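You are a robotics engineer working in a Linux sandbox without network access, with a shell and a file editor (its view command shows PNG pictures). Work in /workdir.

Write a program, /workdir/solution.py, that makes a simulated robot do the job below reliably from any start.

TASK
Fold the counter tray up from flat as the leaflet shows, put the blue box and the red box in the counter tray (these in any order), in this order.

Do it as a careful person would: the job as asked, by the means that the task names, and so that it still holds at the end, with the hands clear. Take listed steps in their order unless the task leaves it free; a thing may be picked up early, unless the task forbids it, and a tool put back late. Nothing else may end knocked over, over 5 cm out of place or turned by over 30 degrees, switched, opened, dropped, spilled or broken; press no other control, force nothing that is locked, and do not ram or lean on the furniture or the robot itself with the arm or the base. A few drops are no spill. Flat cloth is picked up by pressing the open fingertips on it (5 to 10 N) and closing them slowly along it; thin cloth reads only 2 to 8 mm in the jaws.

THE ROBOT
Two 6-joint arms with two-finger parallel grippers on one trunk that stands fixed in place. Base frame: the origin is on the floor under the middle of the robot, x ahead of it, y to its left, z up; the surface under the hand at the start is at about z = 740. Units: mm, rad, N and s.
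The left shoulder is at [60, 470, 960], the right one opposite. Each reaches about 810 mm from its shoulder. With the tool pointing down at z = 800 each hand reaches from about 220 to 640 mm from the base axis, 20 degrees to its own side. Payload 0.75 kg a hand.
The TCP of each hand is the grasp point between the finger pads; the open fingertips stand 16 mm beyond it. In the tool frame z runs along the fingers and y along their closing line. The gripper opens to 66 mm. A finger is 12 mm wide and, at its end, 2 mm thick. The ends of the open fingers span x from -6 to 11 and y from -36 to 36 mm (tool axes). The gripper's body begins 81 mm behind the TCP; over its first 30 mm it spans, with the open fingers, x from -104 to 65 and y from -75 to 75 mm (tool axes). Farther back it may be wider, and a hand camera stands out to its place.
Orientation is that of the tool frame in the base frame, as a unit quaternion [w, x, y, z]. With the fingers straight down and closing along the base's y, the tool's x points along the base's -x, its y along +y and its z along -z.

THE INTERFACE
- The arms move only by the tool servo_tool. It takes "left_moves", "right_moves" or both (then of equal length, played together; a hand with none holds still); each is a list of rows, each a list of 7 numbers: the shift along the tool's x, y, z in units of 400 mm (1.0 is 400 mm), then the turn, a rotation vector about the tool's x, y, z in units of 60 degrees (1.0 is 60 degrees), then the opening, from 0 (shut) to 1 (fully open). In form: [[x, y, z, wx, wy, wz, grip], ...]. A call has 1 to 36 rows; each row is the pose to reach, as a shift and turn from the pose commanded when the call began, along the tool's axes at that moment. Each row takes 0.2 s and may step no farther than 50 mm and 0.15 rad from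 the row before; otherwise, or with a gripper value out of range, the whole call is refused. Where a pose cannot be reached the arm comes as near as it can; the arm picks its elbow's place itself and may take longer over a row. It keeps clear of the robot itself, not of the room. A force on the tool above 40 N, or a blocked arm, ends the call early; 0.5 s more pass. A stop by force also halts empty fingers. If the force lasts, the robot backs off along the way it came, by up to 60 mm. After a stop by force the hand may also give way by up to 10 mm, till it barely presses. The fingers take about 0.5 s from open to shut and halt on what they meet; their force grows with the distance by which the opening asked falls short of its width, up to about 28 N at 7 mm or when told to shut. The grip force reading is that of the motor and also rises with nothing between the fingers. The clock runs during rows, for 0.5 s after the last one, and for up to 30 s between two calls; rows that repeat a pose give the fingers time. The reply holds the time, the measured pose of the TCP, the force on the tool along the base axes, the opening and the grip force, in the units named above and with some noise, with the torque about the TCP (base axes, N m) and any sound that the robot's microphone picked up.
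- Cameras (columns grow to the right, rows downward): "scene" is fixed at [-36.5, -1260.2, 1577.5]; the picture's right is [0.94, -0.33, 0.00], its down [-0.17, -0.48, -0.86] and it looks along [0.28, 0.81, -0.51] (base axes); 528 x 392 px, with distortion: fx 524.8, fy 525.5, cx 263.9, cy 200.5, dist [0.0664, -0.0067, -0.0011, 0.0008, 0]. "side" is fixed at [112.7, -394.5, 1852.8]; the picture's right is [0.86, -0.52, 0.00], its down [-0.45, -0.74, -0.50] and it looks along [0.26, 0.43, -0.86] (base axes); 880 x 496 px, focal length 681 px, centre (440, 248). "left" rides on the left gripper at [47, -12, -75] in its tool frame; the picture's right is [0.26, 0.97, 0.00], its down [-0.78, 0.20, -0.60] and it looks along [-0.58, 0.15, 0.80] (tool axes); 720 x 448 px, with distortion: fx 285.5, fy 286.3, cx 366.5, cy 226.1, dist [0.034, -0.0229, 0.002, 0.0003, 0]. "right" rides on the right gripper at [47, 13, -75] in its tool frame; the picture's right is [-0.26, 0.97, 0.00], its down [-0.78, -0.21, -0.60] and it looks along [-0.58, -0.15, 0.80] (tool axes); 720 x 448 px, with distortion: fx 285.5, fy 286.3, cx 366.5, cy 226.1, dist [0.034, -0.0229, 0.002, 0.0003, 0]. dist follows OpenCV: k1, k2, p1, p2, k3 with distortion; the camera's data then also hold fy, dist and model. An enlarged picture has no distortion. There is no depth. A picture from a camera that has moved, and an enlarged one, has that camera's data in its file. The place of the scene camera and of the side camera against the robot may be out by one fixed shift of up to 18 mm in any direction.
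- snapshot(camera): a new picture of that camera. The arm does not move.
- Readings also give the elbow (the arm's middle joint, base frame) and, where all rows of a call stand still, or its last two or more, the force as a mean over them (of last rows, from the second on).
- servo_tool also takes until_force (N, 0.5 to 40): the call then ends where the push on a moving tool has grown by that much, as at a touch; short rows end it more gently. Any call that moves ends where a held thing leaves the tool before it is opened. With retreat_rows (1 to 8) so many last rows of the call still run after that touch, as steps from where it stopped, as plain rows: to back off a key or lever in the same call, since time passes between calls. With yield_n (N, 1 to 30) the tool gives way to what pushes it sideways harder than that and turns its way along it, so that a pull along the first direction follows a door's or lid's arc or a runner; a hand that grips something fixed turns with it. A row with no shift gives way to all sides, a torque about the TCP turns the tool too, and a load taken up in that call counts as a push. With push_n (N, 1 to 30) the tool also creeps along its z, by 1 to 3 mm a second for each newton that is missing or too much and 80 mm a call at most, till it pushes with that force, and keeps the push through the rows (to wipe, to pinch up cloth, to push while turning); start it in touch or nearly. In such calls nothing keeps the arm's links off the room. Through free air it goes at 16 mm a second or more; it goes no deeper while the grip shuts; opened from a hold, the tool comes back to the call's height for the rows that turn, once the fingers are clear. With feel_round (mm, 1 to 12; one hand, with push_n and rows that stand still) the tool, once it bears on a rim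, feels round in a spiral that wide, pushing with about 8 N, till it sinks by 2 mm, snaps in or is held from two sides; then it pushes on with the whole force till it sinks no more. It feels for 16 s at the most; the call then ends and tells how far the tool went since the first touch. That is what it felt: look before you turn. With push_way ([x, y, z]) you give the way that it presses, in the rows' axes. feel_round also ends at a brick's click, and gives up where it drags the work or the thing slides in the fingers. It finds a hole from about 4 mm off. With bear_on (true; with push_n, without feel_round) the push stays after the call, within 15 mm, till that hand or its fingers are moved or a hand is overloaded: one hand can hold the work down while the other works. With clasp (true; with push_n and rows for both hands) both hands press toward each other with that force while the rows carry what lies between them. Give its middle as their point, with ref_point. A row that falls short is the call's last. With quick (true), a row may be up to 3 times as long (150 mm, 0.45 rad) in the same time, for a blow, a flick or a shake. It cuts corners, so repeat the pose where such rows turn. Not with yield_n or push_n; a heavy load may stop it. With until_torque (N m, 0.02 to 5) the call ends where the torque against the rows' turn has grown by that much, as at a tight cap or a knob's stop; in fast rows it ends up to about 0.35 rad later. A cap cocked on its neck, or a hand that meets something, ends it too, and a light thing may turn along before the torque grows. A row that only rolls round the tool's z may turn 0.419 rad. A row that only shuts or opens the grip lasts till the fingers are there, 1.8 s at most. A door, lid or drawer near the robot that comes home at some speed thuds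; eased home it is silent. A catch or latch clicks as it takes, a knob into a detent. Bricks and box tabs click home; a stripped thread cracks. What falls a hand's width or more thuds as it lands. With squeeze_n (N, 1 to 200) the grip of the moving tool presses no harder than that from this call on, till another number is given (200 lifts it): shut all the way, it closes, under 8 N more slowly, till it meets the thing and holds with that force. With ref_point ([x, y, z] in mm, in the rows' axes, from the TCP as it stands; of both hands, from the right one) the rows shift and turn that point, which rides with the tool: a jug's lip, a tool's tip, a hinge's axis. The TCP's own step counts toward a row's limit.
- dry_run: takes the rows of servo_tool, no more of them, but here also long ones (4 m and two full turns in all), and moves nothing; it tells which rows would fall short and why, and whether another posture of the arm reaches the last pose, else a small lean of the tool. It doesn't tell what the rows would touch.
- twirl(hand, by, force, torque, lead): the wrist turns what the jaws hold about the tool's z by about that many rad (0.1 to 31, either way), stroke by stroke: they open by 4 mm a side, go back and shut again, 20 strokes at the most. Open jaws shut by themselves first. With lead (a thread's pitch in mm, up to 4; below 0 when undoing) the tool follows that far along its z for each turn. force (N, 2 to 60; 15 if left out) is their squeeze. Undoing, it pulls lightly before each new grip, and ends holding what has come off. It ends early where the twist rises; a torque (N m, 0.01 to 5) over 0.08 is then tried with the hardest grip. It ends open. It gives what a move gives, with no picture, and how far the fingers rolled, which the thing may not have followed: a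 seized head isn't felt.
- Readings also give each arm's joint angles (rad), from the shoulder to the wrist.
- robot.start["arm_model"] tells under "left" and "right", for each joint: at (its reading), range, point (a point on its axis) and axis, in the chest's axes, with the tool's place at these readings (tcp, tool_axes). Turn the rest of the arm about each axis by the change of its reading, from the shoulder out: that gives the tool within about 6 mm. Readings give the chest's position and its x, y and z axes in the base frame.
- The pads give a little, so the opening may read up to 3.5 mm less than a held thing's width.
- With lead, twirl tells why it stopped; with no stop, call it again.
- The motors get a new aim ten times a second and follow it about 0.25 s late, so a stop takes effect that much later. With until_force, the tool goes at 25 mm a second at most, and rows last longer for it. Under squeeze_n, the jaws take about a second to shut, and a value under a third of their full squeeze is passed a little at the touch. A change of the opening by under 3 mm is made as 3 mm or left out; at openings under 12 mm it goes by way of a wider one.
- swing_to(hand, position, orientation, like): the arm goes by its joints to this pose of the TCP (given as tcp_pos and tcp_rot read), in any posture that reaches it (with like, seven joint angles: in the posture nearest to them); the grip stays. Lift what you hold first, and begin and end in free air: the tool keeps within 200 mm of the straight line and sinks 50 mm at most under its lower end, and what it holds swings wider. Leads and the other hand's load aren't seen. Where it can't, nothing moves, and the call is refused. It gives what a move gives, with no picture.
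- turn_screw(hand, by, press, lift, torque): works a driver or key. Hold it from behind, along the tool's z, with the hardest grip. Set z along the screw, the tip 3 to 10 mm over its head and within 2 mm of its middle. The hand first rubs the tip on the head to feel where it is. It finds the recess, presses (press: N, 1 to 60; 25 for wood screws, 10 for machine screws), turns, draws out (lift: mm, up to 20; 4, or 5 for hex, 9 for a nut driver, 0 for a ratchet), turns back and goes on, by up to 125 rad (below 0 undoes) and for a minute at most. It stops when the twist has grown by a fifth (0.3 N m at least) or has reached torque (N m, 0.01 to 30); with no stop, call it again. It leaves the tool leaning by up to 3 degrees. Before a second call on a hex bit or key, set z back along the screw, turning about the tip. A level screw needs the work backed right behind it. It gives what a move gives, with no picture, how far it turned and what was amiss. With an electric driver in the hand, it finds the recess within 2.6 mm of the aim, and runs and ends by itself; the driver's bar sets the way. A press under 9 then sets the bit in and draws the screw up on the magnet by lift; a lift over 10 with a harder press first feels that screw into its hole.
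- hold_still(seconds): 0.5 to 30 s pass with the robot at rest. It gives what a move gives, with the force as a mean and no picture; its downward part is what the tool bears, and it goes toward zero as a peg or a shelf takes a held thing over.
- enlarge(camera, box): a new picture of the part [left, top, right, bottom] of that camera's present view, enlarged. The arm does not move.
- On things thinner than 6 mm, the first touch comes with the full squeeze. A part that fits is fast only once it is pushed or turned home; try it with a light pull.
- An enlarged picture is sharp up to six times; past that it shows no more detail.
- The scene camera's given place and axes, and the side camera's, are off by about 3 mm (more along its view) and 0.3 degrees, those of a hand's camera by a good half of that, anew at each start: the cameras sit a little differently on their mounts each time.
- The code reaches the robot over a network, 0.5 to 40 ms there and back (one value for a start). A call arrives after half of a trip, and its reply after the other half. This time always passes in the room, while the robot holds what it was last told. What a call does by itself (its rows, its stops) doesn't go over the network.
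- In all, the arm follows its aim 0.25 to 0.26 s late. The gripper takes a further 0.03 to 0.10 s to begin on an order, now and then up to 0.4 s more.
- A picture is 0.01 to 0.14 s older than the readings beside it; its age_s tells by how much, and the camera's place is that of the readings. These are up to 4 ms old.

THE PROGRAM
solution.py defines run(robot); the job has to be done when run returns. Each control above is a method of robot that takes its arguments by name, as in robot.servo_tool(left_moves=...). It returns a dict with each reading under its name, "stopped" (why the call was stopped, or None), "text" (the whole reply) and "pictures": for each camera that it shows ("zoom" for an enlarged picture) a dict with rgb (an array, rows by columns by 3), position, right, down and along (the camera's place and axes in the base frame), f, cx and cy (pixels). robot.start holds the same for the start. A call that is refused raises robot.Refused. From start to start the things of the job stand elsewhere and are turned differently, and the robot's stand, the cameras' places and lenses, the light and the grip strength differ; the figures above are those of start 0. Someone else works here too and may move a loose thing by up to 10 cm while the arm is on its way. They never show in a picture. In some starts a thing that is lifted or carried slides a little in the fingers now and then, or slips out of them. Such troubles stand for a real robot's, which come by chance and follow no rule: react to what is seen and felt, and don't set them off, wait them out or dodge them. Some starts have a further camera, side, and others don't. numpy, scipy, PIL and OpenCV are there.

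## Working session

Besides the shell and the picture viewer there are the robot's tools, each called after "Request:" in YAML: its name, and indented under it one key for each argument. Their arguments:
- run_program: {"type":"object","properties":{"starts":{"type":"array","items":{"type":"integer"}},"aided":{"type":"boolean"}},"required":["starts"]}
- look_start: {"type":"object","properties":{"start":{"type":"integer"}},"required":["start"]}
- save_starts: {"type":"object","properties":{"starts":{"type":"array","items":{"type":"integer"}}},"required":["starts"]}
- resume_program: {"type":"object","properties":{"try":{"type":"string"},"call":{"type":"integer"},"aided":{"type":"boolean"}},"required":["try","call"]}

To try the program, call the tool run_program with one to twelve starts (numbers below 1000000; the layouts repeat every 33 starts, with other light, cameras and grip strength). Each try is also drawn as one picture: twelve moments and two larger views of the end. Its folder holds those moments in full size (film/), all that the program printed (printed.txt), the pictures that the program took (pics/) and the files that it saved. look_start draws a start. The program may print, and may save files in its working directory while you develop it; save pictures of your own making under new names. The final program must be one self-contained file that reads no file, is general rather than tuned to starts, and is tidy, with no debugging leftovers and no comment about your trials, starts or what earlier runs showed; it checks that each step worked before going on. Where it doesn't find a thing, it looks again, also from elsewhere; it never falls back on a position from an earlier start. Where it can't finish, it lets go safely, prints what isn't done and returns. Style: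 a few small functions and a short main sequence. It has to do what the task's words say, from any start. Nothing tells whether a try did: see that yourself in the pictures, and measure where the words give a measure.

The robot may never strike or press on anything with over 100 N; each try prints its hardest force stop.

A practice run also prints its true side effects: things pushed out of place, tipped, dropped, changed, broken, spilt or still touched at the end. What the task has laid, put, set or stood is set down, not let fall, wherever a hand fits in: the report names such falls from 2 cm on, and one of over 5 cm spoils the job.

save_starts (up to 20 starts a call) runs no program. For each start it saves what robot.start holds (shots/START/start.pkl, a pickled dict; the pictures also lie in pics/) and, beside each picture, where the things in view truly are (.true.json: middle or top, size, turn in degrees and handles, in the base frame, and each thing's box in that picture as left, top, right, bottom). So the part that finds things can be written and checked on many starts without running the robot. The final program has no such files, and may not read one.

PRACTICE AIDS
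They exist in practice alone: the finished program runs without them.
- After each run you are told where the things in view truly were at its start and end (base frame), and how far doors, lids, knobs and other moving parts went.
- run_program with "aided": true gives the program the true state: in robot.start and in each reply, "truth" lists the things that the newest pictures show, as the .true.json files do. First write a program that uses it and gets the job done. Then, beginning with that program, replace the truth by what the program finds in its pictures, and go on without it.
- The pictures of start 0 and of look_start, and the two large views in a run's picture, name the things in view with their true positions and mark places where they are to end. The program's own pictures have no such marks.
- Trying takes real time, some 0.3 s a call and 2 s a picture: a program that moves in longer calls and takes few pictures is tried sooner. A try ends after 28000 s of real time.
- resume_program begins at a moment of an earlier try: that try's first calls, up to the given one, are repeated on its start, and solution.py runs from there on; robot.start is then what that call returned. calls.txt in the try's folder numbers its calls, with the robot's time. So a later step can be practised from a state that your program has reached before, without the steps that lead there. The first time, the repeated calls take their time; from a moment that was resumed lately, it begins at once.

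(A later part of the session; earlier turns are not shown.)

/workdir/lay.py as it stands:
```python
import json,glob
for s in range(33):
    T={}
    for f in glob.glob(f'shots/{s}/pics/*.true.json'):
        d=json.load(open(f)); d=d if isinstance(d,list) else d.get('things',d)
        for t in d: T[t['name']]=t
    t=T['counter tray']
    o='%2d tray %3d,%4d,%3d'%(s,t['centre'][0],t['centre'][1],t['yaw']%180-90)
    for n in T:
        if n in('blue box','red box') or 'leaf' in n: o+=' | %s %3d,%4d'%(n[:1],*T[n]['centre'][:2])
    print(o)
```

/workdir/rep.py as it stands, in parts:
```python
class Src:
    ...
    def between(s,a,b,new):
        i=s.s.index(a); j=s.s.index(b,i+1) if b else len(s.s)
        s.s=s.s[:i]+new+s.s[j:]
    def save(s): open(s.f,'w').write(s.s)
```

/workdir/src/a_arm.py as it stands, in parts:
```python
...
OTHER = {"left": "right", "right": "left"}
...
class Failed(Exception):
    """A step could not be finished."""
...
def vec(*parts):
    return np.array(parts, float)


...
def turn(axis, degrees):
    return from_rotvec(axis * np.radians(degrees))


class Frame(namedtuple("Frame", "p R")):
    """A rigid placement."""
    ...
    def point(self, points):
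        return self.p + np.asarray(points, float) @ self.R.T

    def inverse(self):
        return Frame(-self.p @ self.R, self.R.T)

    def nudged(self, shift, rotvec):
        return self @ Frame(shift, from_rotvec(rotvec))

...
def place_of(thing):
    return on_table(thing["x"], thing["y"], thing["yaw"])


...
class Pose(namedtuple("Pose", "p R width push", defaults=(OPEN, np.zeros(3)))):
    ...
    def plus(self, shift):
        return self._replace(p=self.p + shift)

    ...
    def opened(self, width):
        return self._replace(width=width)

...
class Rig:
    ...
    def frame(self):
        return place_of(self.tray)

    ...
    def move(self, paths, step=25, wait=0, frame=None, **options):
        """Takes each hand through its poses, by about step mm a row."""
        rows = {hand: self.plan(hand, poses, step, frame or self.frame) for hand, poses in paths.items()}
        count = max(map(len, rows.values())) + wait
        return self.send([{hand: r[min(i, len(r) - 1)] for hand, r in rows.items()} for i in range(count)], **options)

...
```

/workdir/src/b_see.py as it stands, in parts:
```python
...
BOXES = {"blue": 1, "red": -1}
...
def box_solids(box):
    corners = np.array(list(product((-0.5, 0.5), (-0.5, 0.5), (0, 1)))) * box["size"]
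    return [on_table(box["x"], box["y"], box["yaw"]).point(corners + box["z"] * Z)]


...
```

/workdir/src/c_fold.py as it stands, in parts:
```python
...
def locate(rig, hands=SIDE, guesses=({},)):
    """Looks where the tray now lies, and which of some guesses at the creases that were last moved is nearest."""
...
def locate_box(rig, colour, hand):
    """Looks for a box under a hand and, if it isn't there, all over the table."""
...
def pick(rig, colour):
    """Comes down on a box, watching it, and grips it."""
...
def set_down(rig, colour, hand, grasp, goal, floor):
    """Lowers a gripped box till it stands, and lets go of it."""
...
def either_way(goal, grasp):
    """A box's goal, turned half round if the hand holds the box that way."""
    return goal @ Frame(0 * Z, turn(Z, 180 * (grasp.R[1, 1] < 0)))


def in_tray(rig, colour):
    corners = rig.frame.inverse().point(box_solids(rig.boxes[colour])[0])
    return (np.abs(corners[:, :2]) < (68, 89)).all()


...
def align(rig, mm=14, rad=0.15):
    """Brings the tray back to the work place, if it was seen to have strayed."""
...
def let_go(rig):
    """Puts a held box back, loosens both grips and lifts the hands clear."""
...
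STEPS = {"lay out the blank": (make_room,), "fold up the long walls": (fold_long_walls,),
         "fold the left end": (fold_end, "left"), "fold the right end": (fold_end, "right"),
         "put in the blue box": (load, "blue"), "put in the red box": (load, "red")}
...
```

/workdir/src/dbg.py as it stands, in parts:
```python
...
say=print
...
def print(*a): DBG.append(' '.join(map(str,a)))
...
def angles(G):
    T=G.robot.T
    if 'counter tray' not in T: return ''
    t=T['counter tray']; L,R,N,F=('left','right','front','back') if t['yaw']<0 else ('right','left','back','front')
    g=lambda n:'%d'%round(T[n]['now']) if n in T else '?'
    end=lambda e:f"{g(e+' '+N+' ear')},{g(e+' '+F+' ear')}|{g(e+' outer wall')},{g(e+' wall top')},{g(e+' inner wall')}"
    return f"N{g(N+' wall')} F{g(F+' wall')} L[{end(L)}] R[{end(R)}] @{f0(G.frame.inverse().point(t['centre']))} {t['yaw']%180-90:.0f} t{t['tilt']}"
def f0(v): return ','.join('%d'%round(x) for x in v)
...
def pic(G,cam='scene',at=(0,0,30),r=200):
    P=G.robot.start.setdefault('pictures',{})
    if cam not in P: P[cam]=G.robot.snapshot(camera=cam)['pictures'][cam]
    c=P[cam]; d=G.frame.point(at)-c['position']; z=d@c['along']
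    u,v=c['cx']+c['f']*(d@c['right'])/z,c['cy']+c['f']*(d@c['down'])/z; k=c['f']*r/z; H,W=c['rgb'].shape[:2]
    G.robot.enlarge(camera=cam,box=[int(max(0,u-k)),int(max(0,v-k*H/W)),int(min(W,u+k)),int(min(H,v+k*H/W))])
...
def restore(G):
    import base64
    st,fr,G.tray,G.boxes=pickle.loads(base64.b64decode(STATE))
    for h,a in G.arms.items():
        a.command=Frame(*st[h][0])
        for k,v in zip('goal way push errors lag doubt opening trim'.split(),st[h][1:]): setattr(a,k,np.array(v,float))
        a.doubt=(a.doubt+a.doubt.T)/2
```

```bash
cd /workdir && cat src/b_see.py && cat src/dbg.py e17.py rep.py
```

```text
# ---------------------------------------------------------------- seeing

def tints(rgb):
    """How much redder, bluer and brighter than the green table each pixel is, whatever the light."""
    red, green, blue = np.log(np.moveaxis(rgb, -1, 0) + 8)
    red, blue = red - green, blue - green
    table = (red + blue < -0.15) & (red < 0.03) & (green > 4)
    if table.sum() < 200:
        return red + 0.12, blue + 0.14, rgb.max(-1) / 120
    return red - np.median(red[table]), blue - np.median(blue[table]), rgb.max(-1) / np.median(rgb[table][:, 1])


class View:
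    """A picture without its distortion, where it was taken from, and what each pixel says for or against each thing."""

    def __init__(self, picture, arm=None):
        axes = np.column_stack([picture["right"], picture["down"], picture["along"]])
        self.arm, self.pose = arm, Frame(vec(*picture["position"]), Rotation.from_matrix(axes).as_matrix())
        if arm:
            self.q = arm.q
            self.mount = arm.tcp(arm.q).inverse() @ self.pose
            self.pose = self.pose_with(arm.errors)
        self.lens = np.array([[picture["f"], 0, picture["cx"] - 0.5],
                              [0, picture.get("fy", picture["f"]), picture["cy"] - 0.5], [0, 0, 1]])
        rgb = cv2.undistort(np.asarray(picture["rgb"], np.float32), self.lens, vec(*picture.get("dist", [0] * 5)))
        rgb = cv2.GaussianBlur(rgb, (0, 0), 0.7)
        self.rgb = rgb  # DBG
        self.redness, blueness, brightness = tints(rgb)
        self.table = (np.hypot(self.redness, blueness) < 0.08) & (brightness > 0.35)
        self.card = np.hypot(self.redness - 0.32, (blueness + 0.18) / 1.5) < 0.1
        between = (blueness < 0.05 - 0.3 * self.redness) & (brightness > 0.35) | self.card
        pale = (brightness > 0.8) & (np.hypot(self.redness - 0.13, blueness - 0.12) < 0.1)
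        ground = np.float32(self.table | self.card)
        self.evidence = {"tray": np.where(between, np.clip((self.redness - 0.16) * 10, -1, 1), np.float32(pale) / -2),
                         "red": (self.redness + blueness > 0.6) - ground,
                         "blue": (blueness - self.redness > 0.4) - ground}

    def pose_with(self, errors):
        return (self.arm.true_tcp(self.q, errors) @ self.mount).nudged(*errors[2].reshape(2, 3))

    def pixels(self, points, pose=None):
        rays = (pose or self.pose).inverse().point(points) @ self.lens.T
        return np.where(rays[..., 2:] > 10, rays[..., :2] / np.maximum(rays[..., 2:], 10), np.nan)

    def silhouette(self, solids):
        """The mask of some convex solids, each given by its corners."""
        mask = np.zeros(self.table.shape, np.uint8)
        for pixels in np.split(self.pixels(np.concatenate(solids)), np.cumsum([len(solid) for solid in solids[:-1]], dtype=int)):
            if not np.isnan(pixels).any():
                cv2.fillConvexPoly(mask, cv2.convexHull(np.int32(pixels * 16)), 1, shift=4)
        return mask


def sample(image, pixels):
    return map_coordinates(image, np.nan_to_num([pixels[..., 1], pixels[..., 0]], nan=-1), order=int(image.dtype != bool))


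# A quarter of the blank's outer edge, clockwise.
OUTLINE = [((0, 210.3), (21, 210.3)), ((23, 213.5), (44, 213.5)), ((46, 210.3), (57.7, 210.3)), ((57.7, 210.3), (61.3, 150)),
           ((70, 146.5), (103.5, 146.5)), ((103.5, 146.5), (117, 122)), ((117, 122), (119.5, 87.5)), ((121.3, 87.5), (121.3, 0))]


def outline_points():
    """Points along the blank's edge, and the outward direction at each."""
    points, normals = [], []
    for a, b in np.pad(np.array(OUTLINE), ((0, 0), (0, 0), (0, 1))):
        count = int(np.linalg.norm(b - a) / 5)
        for mirror in ((1, 1, 1), (1, -1, 1), (-1, 1, 1), (-1, -1, 1)):
            points += [(a + (b - a) * (i + 0.5) / count) * mirror for i in range(count)]
            normals += [np.cross(Z, unit(b - a)) * mirror] * count
    return np.array(points), np.array(normals)


def card_edges(view, pixels, outward, span):
    """Where, along each outward direction, card gives way to table; and whether it does."""
    along = np.arange(-span - 4, span + 4.1, 0.5)
    lines = pixels[:, None] + outward[:, None] * along[:, None]
    red = sample(view.redness, lines)
    drop = (red[:, 6:-10] - red[:, 10:-6]) * sample(view.card, lines[:, :-16]) * sample(view.table, lines[:, 16:])
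    best = np.clip(drop.argmax(1), 1, drop.shape[1] - 2)
    before, at, after = (drop[np.arange(len(best)), best + i] for i in (-1, 0, 1))
    shift = along[8:-8][best] + 0.25 * np.clip((after - before) / (2 * at - before - after + 1e-9), -2, 2)
    return pixels + outward * shift[:, None], at > 0.05


def fit_outline(view, blank):
    """The camera's pose in the flat blank's frame and the weights for misses of that pose, or None."""
    points, normals = outline_points()
    guess = blank.inverse() @ view.pose
    points[:, 2] = np.where(((guess.p - points) * normals).sum(1) > 0, 1, 3)
    x = np.zeros(6)
    for span in (40, 30, 20, 10, 6, 4, 4):
        def seen(where, x):
            return view.pixels(where, guess.nudged(x[:3], x[3:] / 200))
        pixels = seen(points, x)
        outward = unit(seen(points + np.cross(Z, normals), x) - pixels) @ [[0, 1], [-1, 0]]
        edges, found = card_edges(view, pixels, outward, span)
        if found.sum() < 40:
            return None
        fit = least_squares(lambda x: np.r_[((seen(points, x) - edges) * outward).sum(1)[found], x * span / 200],
                            x, loss="cauchy", f_scale=span / 6)
        x = fit.x
    if np.median(np.abs(fit.fun)) > 0.5:
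        return None
    covariance = 0.4 * np.linalg.inv(fit.jac.T @ fit.jac) + 0.15 * np.eye(6)
    return guess.nudged(x[:3], x[3:] / 200), np.linalg.cholesky(np.linalg.inv(covariance)).T


def calibrate(rig, views):
    """Fits the arms' errors and the flat blank's place to hand views of it, and corrects the views' poses."""
    spread = np.array([[0.012, 0.005, 0.006, 0.04, 0.04, 0.04], [5, 5, 2, 0.006, 0.006, 0], [1.5, 1.5, 3, 0.004, 0.004, 0.004]])
    sightings = [(view, *found) for view in views if (found := fit_outline(view, rig.frame))]

    def unpack(x):
        tray = {**rig.tray, **{key: rig.tray[key] + 30 * shift for key, shift in zip(("x", "y", "yaw"), x[36:])}}
        return dict(zip(SIDE, x[:36].reshape(2, 3, 6) * spread)), tray

    def misses(x):
        errors, tray = unpack(x)
        out = [x]
        for view, pose, weight in sightings:
            miss = (place_of(tray) @ pose).inverse() @ view.pose_with(errors[view.arm.hand])
            out.append(weight @ np.r_[miss.p, to_rotvec(miss.R) * 200])
        return np.concatenate(out)

    fit = least_squares(misses, np.zeros(39), loss="soft_l1", f_scale=2, max_nfev=15)
    print('cal', ''.join(view.arm.hand[0] for view, *_ in sightings), (fit.fun[39:].reshape(-1, 6) ** 2).mean(1) ** .5)  # DBG
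    if not sightings or fit.fun[39:].std() > 3:
        raise Failed("the hand cameras don't agree on where the blank lies")
    errors, rig.tray = unpack(fit.x)
    for view in views:
        view.arm.errors = errors[view.arm.hand]
        view.pose = view.pose_with(view.arm.errors)
    return [view.arm.hand for view, *_ in sightings]


def panel(frame, corners):
    """A solid piece of the card, 3 mm thick."""
    return frame.point([(x, y, z) for x, y in corners for z in (-1.5, 1.5)])


def tray_solids(tray):
    """The tray's panels, given its place and the angles of its creases."""
    floor = Frame(vec(tray["x"], tray["y"], TABLE + 1.5), turn(Z, tray["yaw"]))
    solids = [panel(floor, product((-64, 64), (-91, 91)))]
    for out in (1, -1):
        wall = floor @ Frame(64 * out * X, turn(Y, -out * tray["wall", out]))
        solids.append(panel(wall, product((0, 57.3 * out), (-87.5, 87.5))))
        for end in (1, -1):
            ear = wall @ Frame(87.5 * end * Y, turn(X, end * tray["ear", out, end]))
            solids.append(panel(ear, EAR * (out, end)))
    for end in (1, -1):
        part, before = floor, 91
        for crease, half, length in (("outer", 65, 58), ("top", 61, 6.5), ("inner", 57.7, 54.8)):
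            part, before = part @ Frame(before * end * Y, turn(X, end * tray[crease, end])), length
            solids.append(panel(part, [(x * side, y) for x, y in ((max(half, 61), 0), (half, length * end)) for side in (1, -1)]))
    return solids


EAR = np.array([(2.5, 0), (55.5, 0), (53, 34.5), (39.5, 59), (4, 59)])
CREASES = [*product(("wall", "outer", "top", "inner"), (1, -1)), *product(["ear"], (1, -1), (1, -1))]
BOX = vec(90, 52, 42)
BOXES = {"blue": 1, "red": -1}
LYING = [{"z": 0, "size": BOX[order]} for order in ([0, 1, 2], [0, 2, 1], [1, 2, 0])]


def box_solids(box):
    corners = np.array(list(product((-0.5, 0.5), (-0.5, 0.5), (0, 1)))) * box["size"]
    return [on_table(box["x"], box["y"], box["yaw"]).point(corners + box["z"] * Z)]


def match(views, thing, guess, spread, rounds=1500):
    """The state of a thing whose silhouette best explains the views, by a random search that narrows from the given spread."""
    def score(state):
        solids = tray_solids(state) if thing == "tray" else box_solids(state)
        masks = [view.silhouette(solids) for view in views]
        return (sum(cv2.mean(view.evidence[thing], mask)[0] * cv2.countNonZero(mask) for view, mask in zip(views, masks))
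                - 10 * sum(((state[key] - guess[key]) / size) ** 2 for key, size in spread.items()))

    dice, state, best = np.random.default_rng(0), guess, score(guess)
    for scale in np.geomspace(1, 0.01, rounds):
        steps = dice.normal(size=len(spread)) * (dice.random(len(spread)) < 2 / len(spread)) * scale
        trial = {**state, **{key: state[key] + step * size for (key, size), step in zip(spread.items(), steps)}}
        if steps.any() and (new := score(trial)) > best:
            state, best = trial, new
    return state


def misfit(views, thing, state):
    """The pixels in and around a thing's silhouette that speak against its state, as a share of those that speak for it."""
    against, favour = 20.0, 1.0
    for view in views:
        mask = view.silhouette(tray_solids(state) if thing == "tray" else box_solids(state))
        inside, around = view.evidence[thing][mask > 0], view.evidence[thing][cv2.dilate(mask, np.ones((25, 25))) > mask]
        against += (inside < -0.7).sum() + (around > 0.7).sum()
        favour += (inside > 0.7).sum()
    return against / favour


GRID = np.moveaxis(np.mgrid[150:760:5, -460:660:5, TABLE:TABLE + 1], 0, -1)[:, :, 0]


def find(views, thing, shapes):
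    """Searches the table for a thing that has one of these shapes."""
    height, size = (3, 90) if thing == "tray" else (25, 30)
    votes = sum(sample(view.evidence[thing] > 0.7, view.pixels(GRID + height * Z)) * 1.0 for view in views)
    x, y, _ = GRID.reshape(-1, 3)[cv2.GaussianBlur(votes, (0, 0), size / 5, borderType=cv2.BORDER_CONSTANT).argmax()]
    found = [match(views, thing, {**shape, "x": x, "y": y, "yaw": yaw}, {"x": size, "y": size, "yaw": 30}, 200)
             for shape in shapes for yaw in (-60, 0, 60)]
    best = min(found, key=lambda state: misfit(views, thing, state))
    print('find', thing, np.round([misfit(views, thing, f) for f in found], 2).tolist())  # DBG
    if misfit(views, thing, best) > 0.6:
        raise Failed(f"the {thing if thing == 'tray' else thing + ' box'} isn't to be seen")
    return {**best, "yaw": (best["yaw"] + 90) % 180 - 90}


def bare(views, points):
    """Whether some view shows the bare table at each point."""
    return np.any([sample(view.table, view.pixels(points)) for view in views], 0)


import pickle,time
np.set_printoptions(suppress=True,linewidth=200,precision=1)
say=print
DBG=[]
def print(*a): DBG.append(' '.join(map(str,a)))
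class Spy:
    """wraps robot: logs replies"""
    def __init__(s,robot): s.r=robot; s.start=robot.start; s.Refused=robot.Refused; s.last=dict(robot.start); s.log=[]; s.rig=None; s.T={}; s.take(robot.start)
    def take(s,r):
        if 'truth' in r: s.T.update({t['name'].replace('counter tray ',''):t for t in r['truth']})
    def __getattr__(s,n):
        def f(**k):
            r=getattr(s.r,n)(**k); s.last.update(r); s.take(r)
            if n=='servo_tool':
                for l in r['text'].split('\n'):
                    if l and ('reach' in l or not l.startswith(('left','right','chest','time','stops so'))): print('   >>',l[:200])
            s.log.append((n,{k:v for k,v in r.items() if k!='pictures'},{h:(tuple(a.command),a.goal,a.way,a.push,a.errors,a.lag.copy(),a.doubt.astype('f4'),a.opening,a.trim) for h,a in s.rig.arms.items()},tuple(s.rig.frame),dict(s.rig.tray),{c:dict(b) for c,b in s.rig.boxes.items()}))
            return r
        return f
    def save(s): open('dbg.txt','w').write('\n'.join(DBG)+'\n'); pickle.dump(s.log,open('log.pkl','wb'))
def spy(robot):
    s=Spy(robot); s.rig=Rig(s); return s.rig
def true_place(G):
    t=G.robot.T['counter tray']; return vec(*t['centre'][:2],t['yaw']%180-90)
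def truth(G):
    T=G.robot.T; o={}
    if 'counter tray' not in T: return o
    t=T['counter tray']; flip=np.cos(np.radians(t['yaw']-90-G.tray['yaw']))<0; L,R,N,F=('left','right','front','back') if flip else ('right','left','back','front')
    o=dict(x=t['centre'][0],y=t['centre'][1],yaw=(t['yaw']-G.tray['yaw'])%180-90+G.tray['yaw'])
    for s,a in((1,F),(-1,N)):
        o['wall',s]=T.get(a+' wall',{}).get('now')
        for e,b in((1,L),(-1,R)):
            o['ear',s,e]=T.get(f'{b} {a} ear',{}).get('now')
            for k,n in(('outer','outer wall'),('top','wall top'),('inner','inner wall')): o[k,e]=T.get(b+' '+n,{}).get('now')
    return {k:v for k,v in o.items() if v is not None}
def check(G,tag):
    o=''
    if tag not in BOXES:
        for k,v in truth(G).items():
            d=G.tray[k]-v
            if isinstance(k,str): o+=' %.1f'%d
            elif abs(d)>(1.5 if k[0]=='wall' else 5): o+=' %s%+d'%(k[0][:2]+''.join('+-'[i<0] for i in k[1:]),round(d))
    for c,b in G.boxes.items():
        t=G.robot.T.get(c+' box')
        if t and tag in(c,'found'): o+=' %s %d,%d,%d'%(c,round(b['x']-t['centre'][0]),round(b['y']-t['centre'][1]),round((b['yaw']-t['yaw']+90)%180-90))
    print('#%d'%len(G.robot.log),tag,o)
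def angles(G):
    T=G.robot.T
    if 'counter tray' not in T: return ''
    t=T['counter tray']; L,R,N,F=('left','right','front','back') if t['yaw']<0 else ('right','left','back','front')
    g=lambda n:'%d'%round(T[n]['now']) if n in T else '?'
    end=lambda e:f"{g(e+' '+N+' ear')},{g(e+' '+F+' ear')}|{g(e+' outer wall')},{g(e+' wall top')},{g(e+' inner wall')}"
    return f"N{g(N+' wall')} F{g(F+' wall')} L[{end(L)}] R[{end(R)}] @{f0(G.frame.inverse().point(t['centre']))} {t['yaw']%180-90:.0f} t{t['tilt']}"
def f0(v): return ','.join('%d'%round(x) for x in v)
def f1(v): return ','.join('%.1f'%x for x in v)
def show(G,h,tag=''):
    a=G.arms[h]; p,R=G.tips(h); low=5*R[:,0]*np.clip(R[2,0]*10,-1,1)
    print(tag,h[0],f0(p-low-R[:,1]*a.width/2),'/',f0(p-low+R[:,1]*a.width/2),'w%.1f'%a.width,'err',f0(p-(G.frame.inverse()@a.tips(a.goal)).p),'F',f0(a.force@G.frame.R),angles(G))
def pic(G,cam='scene',at=(0,0,30),r=200):
    P=G.robot.start.setdefault('pictures',{})
    if cam not in P: P[cam]=G.robot.snapshot(camera=cam)['pictures'][cam]
    c=P[cam]; d=G.frame.point(at)-c['position']; z=d@c['along']
    u,v=c['cx']+c['f']*(d@c['right'])/z,c['cy']+c['f']*(d@c['down'])/z; k=c['f']*r/z; H,W=c['rgb'].shape[:2]
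    G.robot.enlarge(camera=cam,box=[int(max(0,u-k)),int(max(0,v-k*H/W)),int(min(W,u+k)),int(min(H,v+k*H/W))])
def setcal(G,c):
    for h,a in G.arms.items(): a.errors=np.array(c[h])
def run(robot):
    G=spy(robot)
    try: exp(G)
    except Failed as e: say('FAILED',str(e)[:100])
    finally: G.robot.save()
CAL31={'left': [[-0.0079, 0.0005, -0.0001, 0.0173, -0.0442, 0.0721], [-8.9122, 0.3048, -0.184, -0.0071, 0.0037, -0.0], [-2.0449, -0.2154, -0.3782, -0.0026, 0.0018, 0.0014]], 'right': [[-0.0162, -0.0006, -0.0004, 0.04, -0.0132, 0.0125], [-4.355, -0.4958, -0.8002, 0.0078, 0.0036, 0.0], [-0.2267, 0.3077, 3.1589, 0.0016, -0.0022, -0.0013]]}
def home(G,hands=SIDE): G.travel({h:[Pose(vec(-20,SIDE[h]*230,150),facing(-SIDE[h]*60,80))] for h in hands})
def warm(G):
    for x,y,z in((20,200,190),(-40,250,120),(10,190,130),(-20,230,150)): G.travel({h:[Pose(vec(x,s*y,z),facing(-s*(60+x),80-x/4))] for h,s in SIDE.items()})
def restore(G):
    import base64
    st,fr,G.tray,G.boxes=pickle.loads(base64.b64decode(STATE))
    for h,a in G.arms.items():
        a.command=Frame(*st[h][0])
        for k,v in zip('goal way push errors lag doubt opening trim'.split(),st[h][1:]): setattr(a,k,np.array(v,float))
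        a.doubt=(a.doubt+a.doubt.T)/2
TRIES=3
def attempt(rig, step, *args):
    for _ in range(TRIES):
        try:
            step(rig, *args)
            return True
        except Failed as trouble:
            t='!! #%d %s %s | %s'%(len(rig.robot.log),step.__name__,str(trouble)[:80],angles(rig)); say(t); print(t)
            let_go(rig)
    return False
def exp(G):
    for k,st in STEPS.items():
        print('==',k)
        if not attempt(G,*st): say('NOT DONE',k); return
    say('DONE',angles(G))
class Src:
    def __init__(s,f): s.f=f; s.s=open(f).read()
    def __call__(s,a,b):
        assert s.s.count(a)==1,(s.s.count(a),a)
        s.s=s.s.replace(a,b)
    def between(s,a,b,new):
        i=s.s.index(a); j=s.s.index(b,i+1) if b else len(s.s)
        s.s=s.s[:i]+new+s.s[j:]
    def save(s): open(s.f,'w').write(s.s)
```

```bash
cd /workdir && ls runs | tail -8; cat lg3.py rs.sh; grep -n -B12 -A8 '!!' runs/055_start26/dbg.txt | cut -c1-170; ls runs/055_start26
```

```text
054_start19
054_start20
055_start21
055_start23
055_start24
055_start25
055_start26
055_start27
import pickle,glob,sys,numpy as np
np.set_printoptions(suppress=True,linewidth=200,precision=2)
l=pickle.load(open(glob.glob('runs/%s*'%sys.argv[1])[0]+'/log.pkl','rb')); h=sys.argv[2]
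for i in range(int(sys.argv[3]),int(sys.argv[4])+1):
    n,r=l[i-1][:2]
    T={t['name']:t for t in r.get('truth',[])}
    b=' '.join('%s%s%d'%(k[0],np.int32(T[k]['centre']),T[k]['yaw']) for k in('blue box','red box','counter tray') if k in T)
    if n=='snapshot': print(i,'snap',b); continue
    print(i,r['time'],np.int32(r[h+'_tcp_pos']),'F',np.int32(r[h+'_ft_force']),r[h+'_gripper_width'],np.delete(r[h+'_joint angles'],2),b)
#!/bin/bash
# rs.sh experiment.py RUN CALL [OFFSET]: build solution.py for a resume, with the rig's state at that call (exp calls restore(G))
cat src/a_arm.py src/b_see.py src/[c-w]_*.py src/dbg.py $1 > solution.py
python3 - >> solution.py <<E
import pickle,base64,glob
l=pickle.load(open(glob.glob('runs/$2*')[0]+'/log.pkl','rb'))[$3-1-${4:-0}]
print();print('STATE=%r'%base64.b64encode(pickle.dumps(l[2:6])))
E
python3 -m py_compile solution.py
15-down l -32,262,26 / -40,312,26 w51.2 err 0,0,1 F -1,0,11 N0 F0 L[0,0|0,0,0] R[0,0|0,0,0] @3,-2,1 -26 t0
16-box m0.005
17-#25 blue  blue -1,1,0
18-box m0.005
19-#27 red  red -2,5,0
20-box m0.056
21-#29 red  red -3,5,0
22-grip 13.9 r 17,-315,25 / -12,-272,25 w51.5 err -1,-1,0 F 1,4,11 N0 F0 L[0,0|0,0,0] R[0,0|0,0,0] @3,-2,1 -26 t0
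23-park red [ 535. -220.  740.] 191.70206
24-carried r 18,-311,44 / -11,-268,44 w51.5 err 0,3,1 F 3,9,-10 N0 F0 L[0,0|0,0,0] R[0,0|0,0,0] @3,-2,1 -26 t0
25-   >> stopped in row 7 (right hand): the held thing left the tool; the commanded pose is now the measured one
26-carried r 205,-207,45 / 205,-207,45 w0.0 err 0,1,2 F -4,-4,2 N0 F0 L[0,0|0,0,0] R[0,0|0,0,0] @3,-2,1 -26 t0
27:!! #39 make_room the red box has slipped out of the fingers | N0 F0 L[0,0|0,0,0] R[0,0|0,0,0] @3,-2,1 -26 t0
28-find tray [0.01, 0.01, 0.01]
29-cal lrlrlr [0.3 0.8 0.5 0.6 0.3 0.2]
30-find blue [0.04, 0.04, 0.04]
31-find red [0.05, 0.05, 0.05]
32-#50 found  -1.9 2.7 0.2 blue -2,1,0 red -2,4,0
33-box m0.006
34-#52 red  red -2,5,0
35-box m0.046
calls.txt
dbg.txt
film
film.png
log.pkl
pics
printed.txt
room_blue.png
room_red.png
solution.py
```

```bash
cd /workdir && python3 lay.py | cut -c1-200
```

```text
 0 tray 455,  -5,-16 | b 411, 343 | r 543,-225
 1 tray 350, 149, 59 | b 322, 463 | r 533,-144
 2 tray 469, 240, 19 | b 346, 512 | r 437,-149
 3 tray 556, 286, -6 | b 371, 305 | r 478,   9
 4 tray 444,  81,-38 | b 380, 409 | r 491,-256
 5 tray 362, 149,  0 | b 452, 384 | r 370,-232
 6 tray 449,  15, 18 | b 433, 398 | r 557,-317
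 7 tray 396,  39, 41 | b 349, 474 | r 315,-180
 8 tray 462, 147, -7 | b 542, 441 | r 352,-191
 9 tray 406, 126,-29 | b 345, 405 | r 391,-178
10 tray 391, 109, 47 | b 294, 371 | r 415,-224
11 tray 474,  38,-32 | b 344, 326 | r 455,-217
12 tray 418,  82,-46 | b 425, 295 | r 369,-266
13 tray 451,   4, 13 | b 276, 392 | r 354,-208
14 tray 480, 129, -7 | b 433, 442 | r 540,-268
15 tray 395,   1,-65 | b 288, 273 | r 391,-230
16 tray 422, 142,-10 | b 613, 374 | r 383,-259
17 tray 329, 140, -7 | b 258, 401 | r 280,-125
18 tray 468, 145,-72 | b 398, 352 | r 487,-161
19 tray 516, 163,-24 | b 518, 437 | r 401,-163
20 tray 416, 170, 22 | b 398, 446 | r 381,-185
21 tray 482,  87,-18 | b 341, 361 | r 344,-196
22 tray 406, 130, 73 | b 348, 454 | r 592,-130
23 tray 436,  80,-22 | b 372, 388 | r 326,-189
24 tray 381, 103,-18 | b 322, 428 | r 443,-190
25 tray 387, 105,-41 | b 412, 459 | r 521,-196
26 tray 444,  53,-26 | b 419, 303 | r 320,-213
27 tray 349, 169,  5 | b 537, 489 | r 437,-156
28 tray 339,  25,-29 | b 403, 298 | r 488,-201
29 tray 397, 146, 66 | b 581, 460 | r 394,-184
30 tray 435,  84,-33 | b 396, 333 | r 506,-260
31 tray 393,  17, -5 | b 496, 421 | r 563,-255
32 tray 421, 127,-24 | b 322, 435 | r 542,-147
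```

```bash
cd /workdir; python3 lg3.py 055_start26 right 31 42 | cut -c1-220; grep -n '==' runs/055_start26/dbg.txt; tail -45 runs/055_start26/dbg.txt | cut -c1-150
```

```text
31 36.1 [ 318 -199  784] F [0 0 3] 66.1 [ 0.84  0.4   2.04 -0.08  0.66  0.68] b[534 328 761]164 r[ 320 -213  761]-172 c[444  53 741]64
32 37.8 [ 318 -201  782] F [ 2  3 10] 51.5 [ 0.83  0.41  2.04 -0.09  0.66  0.68] b[534 328 761]164 r[ 320 -211  761]-172 c[444  53 741]64
33 38.8 [ 317 -203  797] F [  0   0 -11] 51.5 [ 0.83  0.37  2.04 -0.09  0.71  0.68] b[534 328 761]164 r[ 319 -213  775]-172 c[444  53 741]64
34 39.5 [ 319 -202  800] F [  0   1 -10] 51.5 [ 0.83  0.36  2.03 -0.08  0.71  0.67] b[534 328 761]164 r[ 321 -212  778]-172 c[444  53 741]64
35 40.3 [ 321 -200  801] F [  0  -1 -10] 51.5 [ 0.83  0.36  2.03 -0.08  0.71  0.67] b[534 328 761]164 r[ 323 -210  780]-172 c[444  53 741]64
36 41.0 [ 321 -198  801] F [ 6  6 -9] 51.5 [ 0.83  0.36  2.03 -0.08  0.71  0.68] b[534 328 761]164 r[ 323 -208  780]-172 c[444  53 741]64
37 43.7 [ 425 -204  808] F [3 3 0] 7.6 [ 0.66  0.52  1.71 -0.09  0.85  0.35] b[534 328 761]164 r[ 375 -209  761]-167 c[444  53 741]64
38 45.9 [ 543 -208  815] F [-10  -5   0] 0.0 [ 0.52  0.79  1.17 -0.08  1.1   0.03] b[534 328 761]164 r[ 375 -209  761]-167 c[444  53 741]64
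39 46.6 [ 538 -214  802] F [-5 -2  1] 0.0 [ 0.52  0.82  1.16 -0.08  1.12  0.02] b[534 328 761]164 r[ 375 -209  761]-167 c[444  53 741]64
40 48.7 [ 539 -216  881] F [ 0  0 -4] 24.9 [ 0.52  0.72  1.06 -0.08  1.33  0.01] b[534 328 761]164 r[ 375 -209  761]-167 c[444  53 741]64
41 51.3 [ 308 -249 1057] F [5 6 2] 66.1 [ 0.73 -0.06  1.66 -0.    1.59  0.72] b[534 328 761]164 r[ 375 -209  761]-167 c[444  53 741]64
42 snap b[534 328 761]164 r[ 375 -209  761]-167 c[444  53 741]64
1:== lay out the blank
60:== fold up the long walls
77:== fold the left end
92:== fold the right end
107:== put in the blue box
123:== put in the red box
#229 m0.004  -1.9 2.9 -0.4
ear r 63,-57,10 / 56,-57,10 w7.3 err -3,-1,1 F -13,-13,5 N88 F91 L[90,90|90,91,88] R[-13,172|1,0,0] @2,-2,2 -1 t0
#237 m0.004  -2.4 2.1 0.5 wa-+2
ear r -55,-59,10 / -62,-59,10 w6.4 err 4,-3,1 F 2,-4,6 N90 F91 L[90,90|90,91,88] R[172,92|1,0,0] @4,-1,1 0 t0
#245 m0.005  -3.6 1.8 0.2 wa-+3
broken r 1,-156,17 / 1,-142,9 w16.2 err 1,-1,3 F -7,-12,5 N90 F91 L[90,90|90,91,88] R[92,92|6,86,12] @2,-2,1 0 t0
#256 m0.003  -1.6 4.6 0.2
roll r 1,-93,29 / 1,-68,31 w25.5 err 1,0,1 F -6,-7,7 N90 F91 L[90,90|90,91,88] R[91,91|90,100,50] @2,-5,1 0 t0
   >> stopped in row 12 (right hand): the held thing left the tool; the commanded pose is now the measured one
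   >> heard: click, click
rock r -1,-93,20 / -1,-77,18 w15.4 err -1,1,6 F -8,-13,3 N90 F91 L[90,90|90,91,88] R[90,90|90,80,99] @3,-3,2 0 t0
#270 m0.005  -2.4 3.4 -0.3 to--28 in--39
pressed r 21,-85,60 / -19,-85,60 w39.8 err 1,0,-1 F 2,4,30 N90 F91 L[90,90|90,91,88] R[90,90|90,92,88] @2,-3,2 0 t0
== put in the blue box
#279 m0.004  -2.0 3.3 -0.4
box m0.005
#281 blue  blue -2,0,0
box m0.019
#283 blue  blue -2,0,0
grip 14.1 l 142,291,24 / 156,340,25 w51.2 err 0,1,-1 F -2,1,6 N90 F91 L[90,90|90,91,88] R[90,90|90,91,88] @2,-3,1 0 t0
carried l 143,290,105 / 157,339,105 w51.2 err 1,0,0 F 8,-3,-6 N90 F91 L[90,90|90,91,88] R[90,90|90,91,88] @2,-3,1 0 t0
#290 m0.001  -2.1 4.6 -0.2
carried l -1,6,106 / 0,58,106 w51.2 err 0,-1,1 F -3,4,-1 N90 F91 L[90,90|90,91,88] R[90,90|90,91,88] @2,-5,1 0 t0
#294 m0.001  -2.1 4.6 -0.3
carried l 1,9,103 / 1,60,104 w51.2 err 1,1,-1 F 5,-7,-5 N90 F91 L[90,90|90,91,88] R[90,90|90,91,88] @2,-5,1 0 t0
down l 3,7,29 / 2,58,29 w51.2 err 3,0,1 F -1,1,8 N90 F91 L[90,90|90,91,88] R[90,90|90,91,88] @1,-5,1 0 t0
box m0.005
#302 blue  blue -1,2,0
#305 m0.005  -1.8 3.4 -0.6
== put in the red box
#308 m0.005  -1.8 3.6 -0.6
box m0.004
#310 red  red -2,3,0
box m0.025
#312 red  red -2,3,0
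grip 14.2 r 169,-255,26 / 145,-210,26 w51.5 err 2,0,1 F 2,2,7 N90 F91 L[90,90|90,91,88] R[90,90|90,91,88] @2,-4,1 0 t0
carried r 167,-257,104 / 142,-212,104 w51.5 err -1,-1,-1 F -10,-6,-5 N90 F91 L[90,90|90,91,88] R[90,90|90,91,88] @2,-4,1 0 t0
#321 m0.003  -1.9 0.6 -0.6 wa-+2
carried r -1,-60,105 / 0,-8,105 w51.5 err 0,-1,0 F -5,-9,-3 N90 F91 L[90,90|90,91,88] R[90,90|90,91,88] @2,-1,1 0 t0
#325 m0.003  -1.8 0.0 -0.6 wa-+2
carried r -1,-58,104 / -1,-7,104 w51.5 err -1,1,-1 F 4,7,-4 N90 F91 L[90,90|90,91,88] R[90,90|90,91,88] @2,0,1 0 t0
down r 0,-57,30 / 0,-6,30 w51.5 err 0,1,2 F 1,2,10 N90 F91 L[90,90|90,91,88] R[90,90|90,91,88] @2,0,1 0 t0
box m0.061
#330 red  red -1,4,0
#333 m0.011  -2.3 2.9 -0.2 wa-+2
```

```bash
cd /workdir && cp src/c_fold.py c_fold_v7.py && cp src/b_see.py b_see_v7.py && cp src/a_arm.py a_arm_v7.py && python3 - <<'E'
from rep import Src
r=Src('src/b_see.py')
r('BOXES = {"blue": 1, "red": -1}','BOXES = ("blue", "red")')
r.save()
r=Src('src/a_arm.py')
r('OTHER = {"left": "right", "right": "left"}','OTHER = {"left": "right", "right": "left", "blue": "red", "red": "blue"}')
r.save()
r=Src('src/c_fold.py')
r.between('def in_tray(','# ---------------------------------------------------------------- making room','''def in_tray(rig, colour, margin=0):
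    """Whether a box lies between the tray's walls, with a margin beside its long sides."""
    box = rig.boxes[colour]
    corners = rig.frame.inverse().point(box_solids({**box, "size": box["size"] + 2 * margin * Y})[0])
    return (np.abs(corners[:, :2]) < (68, 89)).all()


def free_half(rig, colour):
    """The half of the tray that lies farther from the other box."""
    other = rig.frame.inverse() @ place_of(rig.boxes[OTHER[colour]])
    return rig.frame.nudged(-33 * np.sign(other.p[1]) * Y, 0 * Z)


def load(rig, colour):
    """Sets a box down in the tray, unless it has slipped into it and left no room for the fingers."""
    locate(rig)
    if in_tray(rig, colour) and not in_tray(rig, colour, 26):
        return
    align(rig, 60, 0.5)
    hand, grasp = pick(rig, colour)
    carry(rig, colour, hand, grasp, place_of(rig.boxes[colour]), OVER_WALLS)
    for _ in range(2):
        locate(rig, [OTHER[hand]])
        goal = either_way(free_half(rig, colour), grasp)
        carry(rig, colour, hand, grasp, goal, OVER_WALLS)
    set_down(rig, colour, hand, grasp, goal, 3)
    locate(rig)
    if not in_tray(rig, colour):
        raise Failed(f"the {colour} box isn't in the tray")


''')
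r('''# ---------------------------------------------------------------- boxes

''','''# ---------------------------------------------------------------- boxes

OVER_WALLS = 84


''')
r('''        rig.held = None
        raise Failed(f"the {colour} box has slipped out of the fingers")''','''        rig.held = None
        locate_box(rig, colour, hand)
        raise Failed(f"the {colour} box has slipped out of the fingers")''')
r.save()
E
grep -n "BOXES" src/*.py | cut -c1-140; sed -n 270,282p runs/055_start26/calls.txt | cut -c1-120
cat > e20.py <<'E'
TRIES=4
def attempt(rig, step, *args):
    for _ in range(TRIES):
        try:
            step(rig, *args)
            return True
        except Failed as trouble:
            t='!! #%d %s %s | %s'%(len(rig.robot.log),step.__name__,str(trouble)[:80],angles(rig)); say(t); print(t); boxes(rig)
            let_go(rig)
    return False
def boxes(G):
    for c in BOXES:
        t=G.robot.T.get(c+' box'); b=G.boxes[c]
        if t: say('   ',c,f0(G.frame.inverse().point(t['centre'])),'yaw',t['yaw'],'tilt',t.get('tilt'),'| est',f0(G.frame.inverse().point(box_solids(b)[0].mean(0))),round(b['yaw']),b['size'],{k:round(v) for k,v in b.items() if k in('z','pitch','roll')})
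carry0=carry
DROPS={}
def carry(rig, colour, hand, grasp, goal, height):
    if DROPS.get(colour) and np.linalg.norm((rig.frame.inverse()@goal).p)<40 and np.linalg.norm(goal.p-place_of(rig.boxes[colour]).p)>1:
        x,y,yaw=DROPS[colour].pop(0); g=either_way(rig.frame@Frame(vec(x,y,0),turn(Z,yaw)),grasp)
        carry0(rig,colour,hand,grasp,g,height)
        rig.move({hand:[grasp.plus(height*Z).opened(58)]},wait=3,frame=g)
        pic(rig,'scene',r=170)
    carry0(rig,colour,hand,grasp,goal,height)
def exp(G):
    restore(G)
    for k,st in list(STEPS.items())[4:]:
        print('==',k)
        if not attempt(G,*st): say('NOT DONE',k)
    say('END',angles(G)); boxes(G)
E
(cat e20.py; echo "DROPS.update(blue=[(25,100,-8)],red=[(20,-78,8)])") > e21.py; ./rs.sh e21.py 055_start26 276
```

```text
src/b_see.py:163:BOXES = ("blue", "red")
src/c_fold.py:23:    for colour in BOXES:
src/c_fold.py:255:        if not any([park(rig, colour, views, rig.work_place) for colour in BOXES]):
src/dbg.py:38:    if tag not in BOXES:
270 560.6 s snapshot
271 566.7 s servo_tool
272 567.5 s servo_tool
273 568.2 s servo_tool
274 569.0 s servo_tool
275 570.9 s servo_tool
276 572.3 s servo_tool
277 573.8 s servo_tool
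278 573.8 s snapshot
279 573.9 s snapshot
280 577.8 s servo_tool
281 577.8 s snapshot
282 579.1 s servo_tool
```

Request:
resume_program:
  try: "055_start26"
  call: 276
  aided: true

```text
start 26: the program crashed; ended at 574 s after 3 calls; force stops 0; side effects: none; picture: runs/056_start26/film.png
truly, at the start (base frame, mm): counter tray middle [444.0, 53.0, 741.0], turned 64.0 degrees; blue box middle [419.0, 303.0, 761.0], turned -178.0 degrees; counter tray inside top [440.0, 54.0, 743.0], turned 64.0 degrees; red box middle [320.0, -213.0, 761.0], turned -172.0 degrees; counter tray left inner wall middle [364.0, -113.0, 741.0], turned to 0.0 degrees (shut 90.0, open 0.0); counter tray left wall top middle [378.0, -85.0, 741.0], turned to 0.0 degrees (shut 90.0, open 0.0); counter tray left outer wall middle [392.0, -55.0, 741.0], turned to 0.0 degrees (shut 90.0, open 0.0); counter tray right back ear middle [412.0, 197.0, 741.0], turned to 0.0 degrees (shut 90.0, open 0.0); counter tray left back ear middle [311.0, -12.0, 741.0], turned to 0.0 degrees (shut 90.0, open 0.0); counter tray back wall middle [360.0, 93.0, 741.0], turned to 0.0 degrees (shut 90.0, open 0.0); counter tray left front ear middle [476.0, -92.0, 741.0], turned to 0.0 degrees (shut 90.0, open 0.0); counter tray right outer wall middle [496.0, 161.0, 741.0], turned to 0.0 degrees (shut 90.0, open 0.0); counter tray right wall top middle [510.0, 190.0, 741.0], turned to 0.0 degrees (shut 90.0, open 0.0); counter tray right inner wall middle [524.0, 219.0, 741.0], turned to 0.0 degrees (shut 90.0, open 0.0); counter tray front wall middle [528.0, 12.0, 741.0], turned to 0.0 degrees (shut 90.0, open 0.0); counter tray right front ear middle [577.0, 117.0, 741.0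], turned to 0.0 degrees (shut 90.0, open 0.0)
truly, at the end (base frame, mm): counter tray middle [384.0, 11.0, 741.0], turned 90.0 degrees; blue box middle [534.0, 328.0, 761.0], turned 164.0 degrees; counter tray inside top [380.0, 11.0, 743.0], turned 90.0 degrees; red box middle [536.0, -223.0, 761.0], turned -152.0 degrees; counter tray left wall top middle [383.0, -77.0, 799.0], turned to 91.2 degrees (shut 90.0, open 0.0); counter tray right wall top middle [384.0, 98.0, 799.0], turned to 91.0 degrees (shut 90.0, open 0.0); counter tray left outer wall middle [383.0, -81.0, 771.0], turned to 89.5 degrees (shut 90.0, open 0.0); counter tray left inner wall middle [383.0, -73.0, 771.0], turned to 88.1 degrees (shut 90.0, open 0.0); counter tray left front ear middle [418.0, -77.0, 769.0], turned to 89.6 degrees (shut 90.0, open 0.0); counter tray left back ear middle [348.0, -77.0, 769.0], turned to 89.6 degrees (shut 90.0, open 0.0); counter tray right outer wall middle [384.0, 102.0, 771.0], turned to 89.5 degrees (shut 90.0, open 0.0); counter tray right inner wall middle [384.0, 94.0, 771.0], turned to 88.3 degrees (shut 90.0, open 0.0); counter tray right back ear middle [349.0, 98.0, 769.0], turned to 89.6 degrees (shut 90.0, open 0.0); counter tray right front ear middle [419.0, 98.0, 769.0], turned to 89.6 degrees (shut 90.0, open 0.0); counter tray front wall middle [447.0, 10.0, 771.0], turned to 90.7 degrees (shut 90.0, open 0.0); counter tray back wall middle [320.0, 11.0, 771.0], turned to 90.2 degrees (shut 90.0, open 0.0)
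truly, parts that move: counter tray left inner wall turns from 90 (shut) to 0 (open) degrees: 0 at the start, 0 to 109.2 on the way, 88.1 at the end; counter tray left wall top turns from 90 (shut) to 0 (open) degrees: 0 at the start, 0 to 99.7 on the way, 91.2 at the end; counter tray left outer wall turns from 90 (shut) to 0 (open) degrees: 0 at the start, 0 to 90.5 on the way, 89.5 at the end; counter tray right back ear turns from 90 (shut) to 0 (open) degrees: 0 at the start, -28.6 to 172 on the way, 89.6 at the end; counter tray left back ear turns from 90 (shut) to 0 (open) degrees: 0 at the start, -28.6 to 172 on the way, 89.6 at the end; counter tray back wall turns from 90 (shut) to 0 (open) degrees: 0 at the start, 0 to 147 on the way, 90.2 at the end; counter tray left front ear turns from 90 (shut) to 0 (open) degrees: 0 at the start, -22.7 to 172 on the way, 89.6 at the end; counter tray right outer wall turns from 90 (shut) to 0 (open) degrees: 0 at the start, 0 to 90.5 on the way, 89.5 at the end
Traceback (most recent call last):
  File "solution.py", line 1168, in run
    try: exp(G)
         ~~~^^^
  File "solution.py", line 1209, in exp
    if not attempt(G,*st): say('NOT DONE',k)
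           ~~~~~~~^^^^^^^
  File "solution.py", line 1186, in attempt
    step(rig, *args)
    ~~~~^^^^^^^^^^^^
  File "solution.py", line 735, in load
    align(rig, 60, 0.5)
    ~~~~~^^^^^^^^^^^^^^
  File "solution.py", line 816, in align
    if rig.frame.steps_to(rig.work_place, mm, rad) == 1:
       ~~~~~~~~~~~~~~~~~~^^^^^^^^^^^^^^^^^^^^^^^^^
  File "solution.py", line 70, in steps_to
    way = self.inverse() @ other
          ~~~~~~~~~~~~~~~^~~~~~~
  File "solution.py", line 54, in __matmul__
    return Frame(self.point(other.p), self.R @ other.R)
                            ^^^^^^^
AttributeError: 'NoneType' object has no attribute 'p'
```

```bash
cd /workdir && sed -i 's/^    restore(G)$/    restore(G); G.work_place=on_table(386,10,0)/' e20.py && (cat e20.py; echo "DROPS.update(blue=[(25,100,-8)],red=[(20,-78,8)])") > e21.py; ./rs.sh e21.py 055_start26 276
```

```text
(no output)
```

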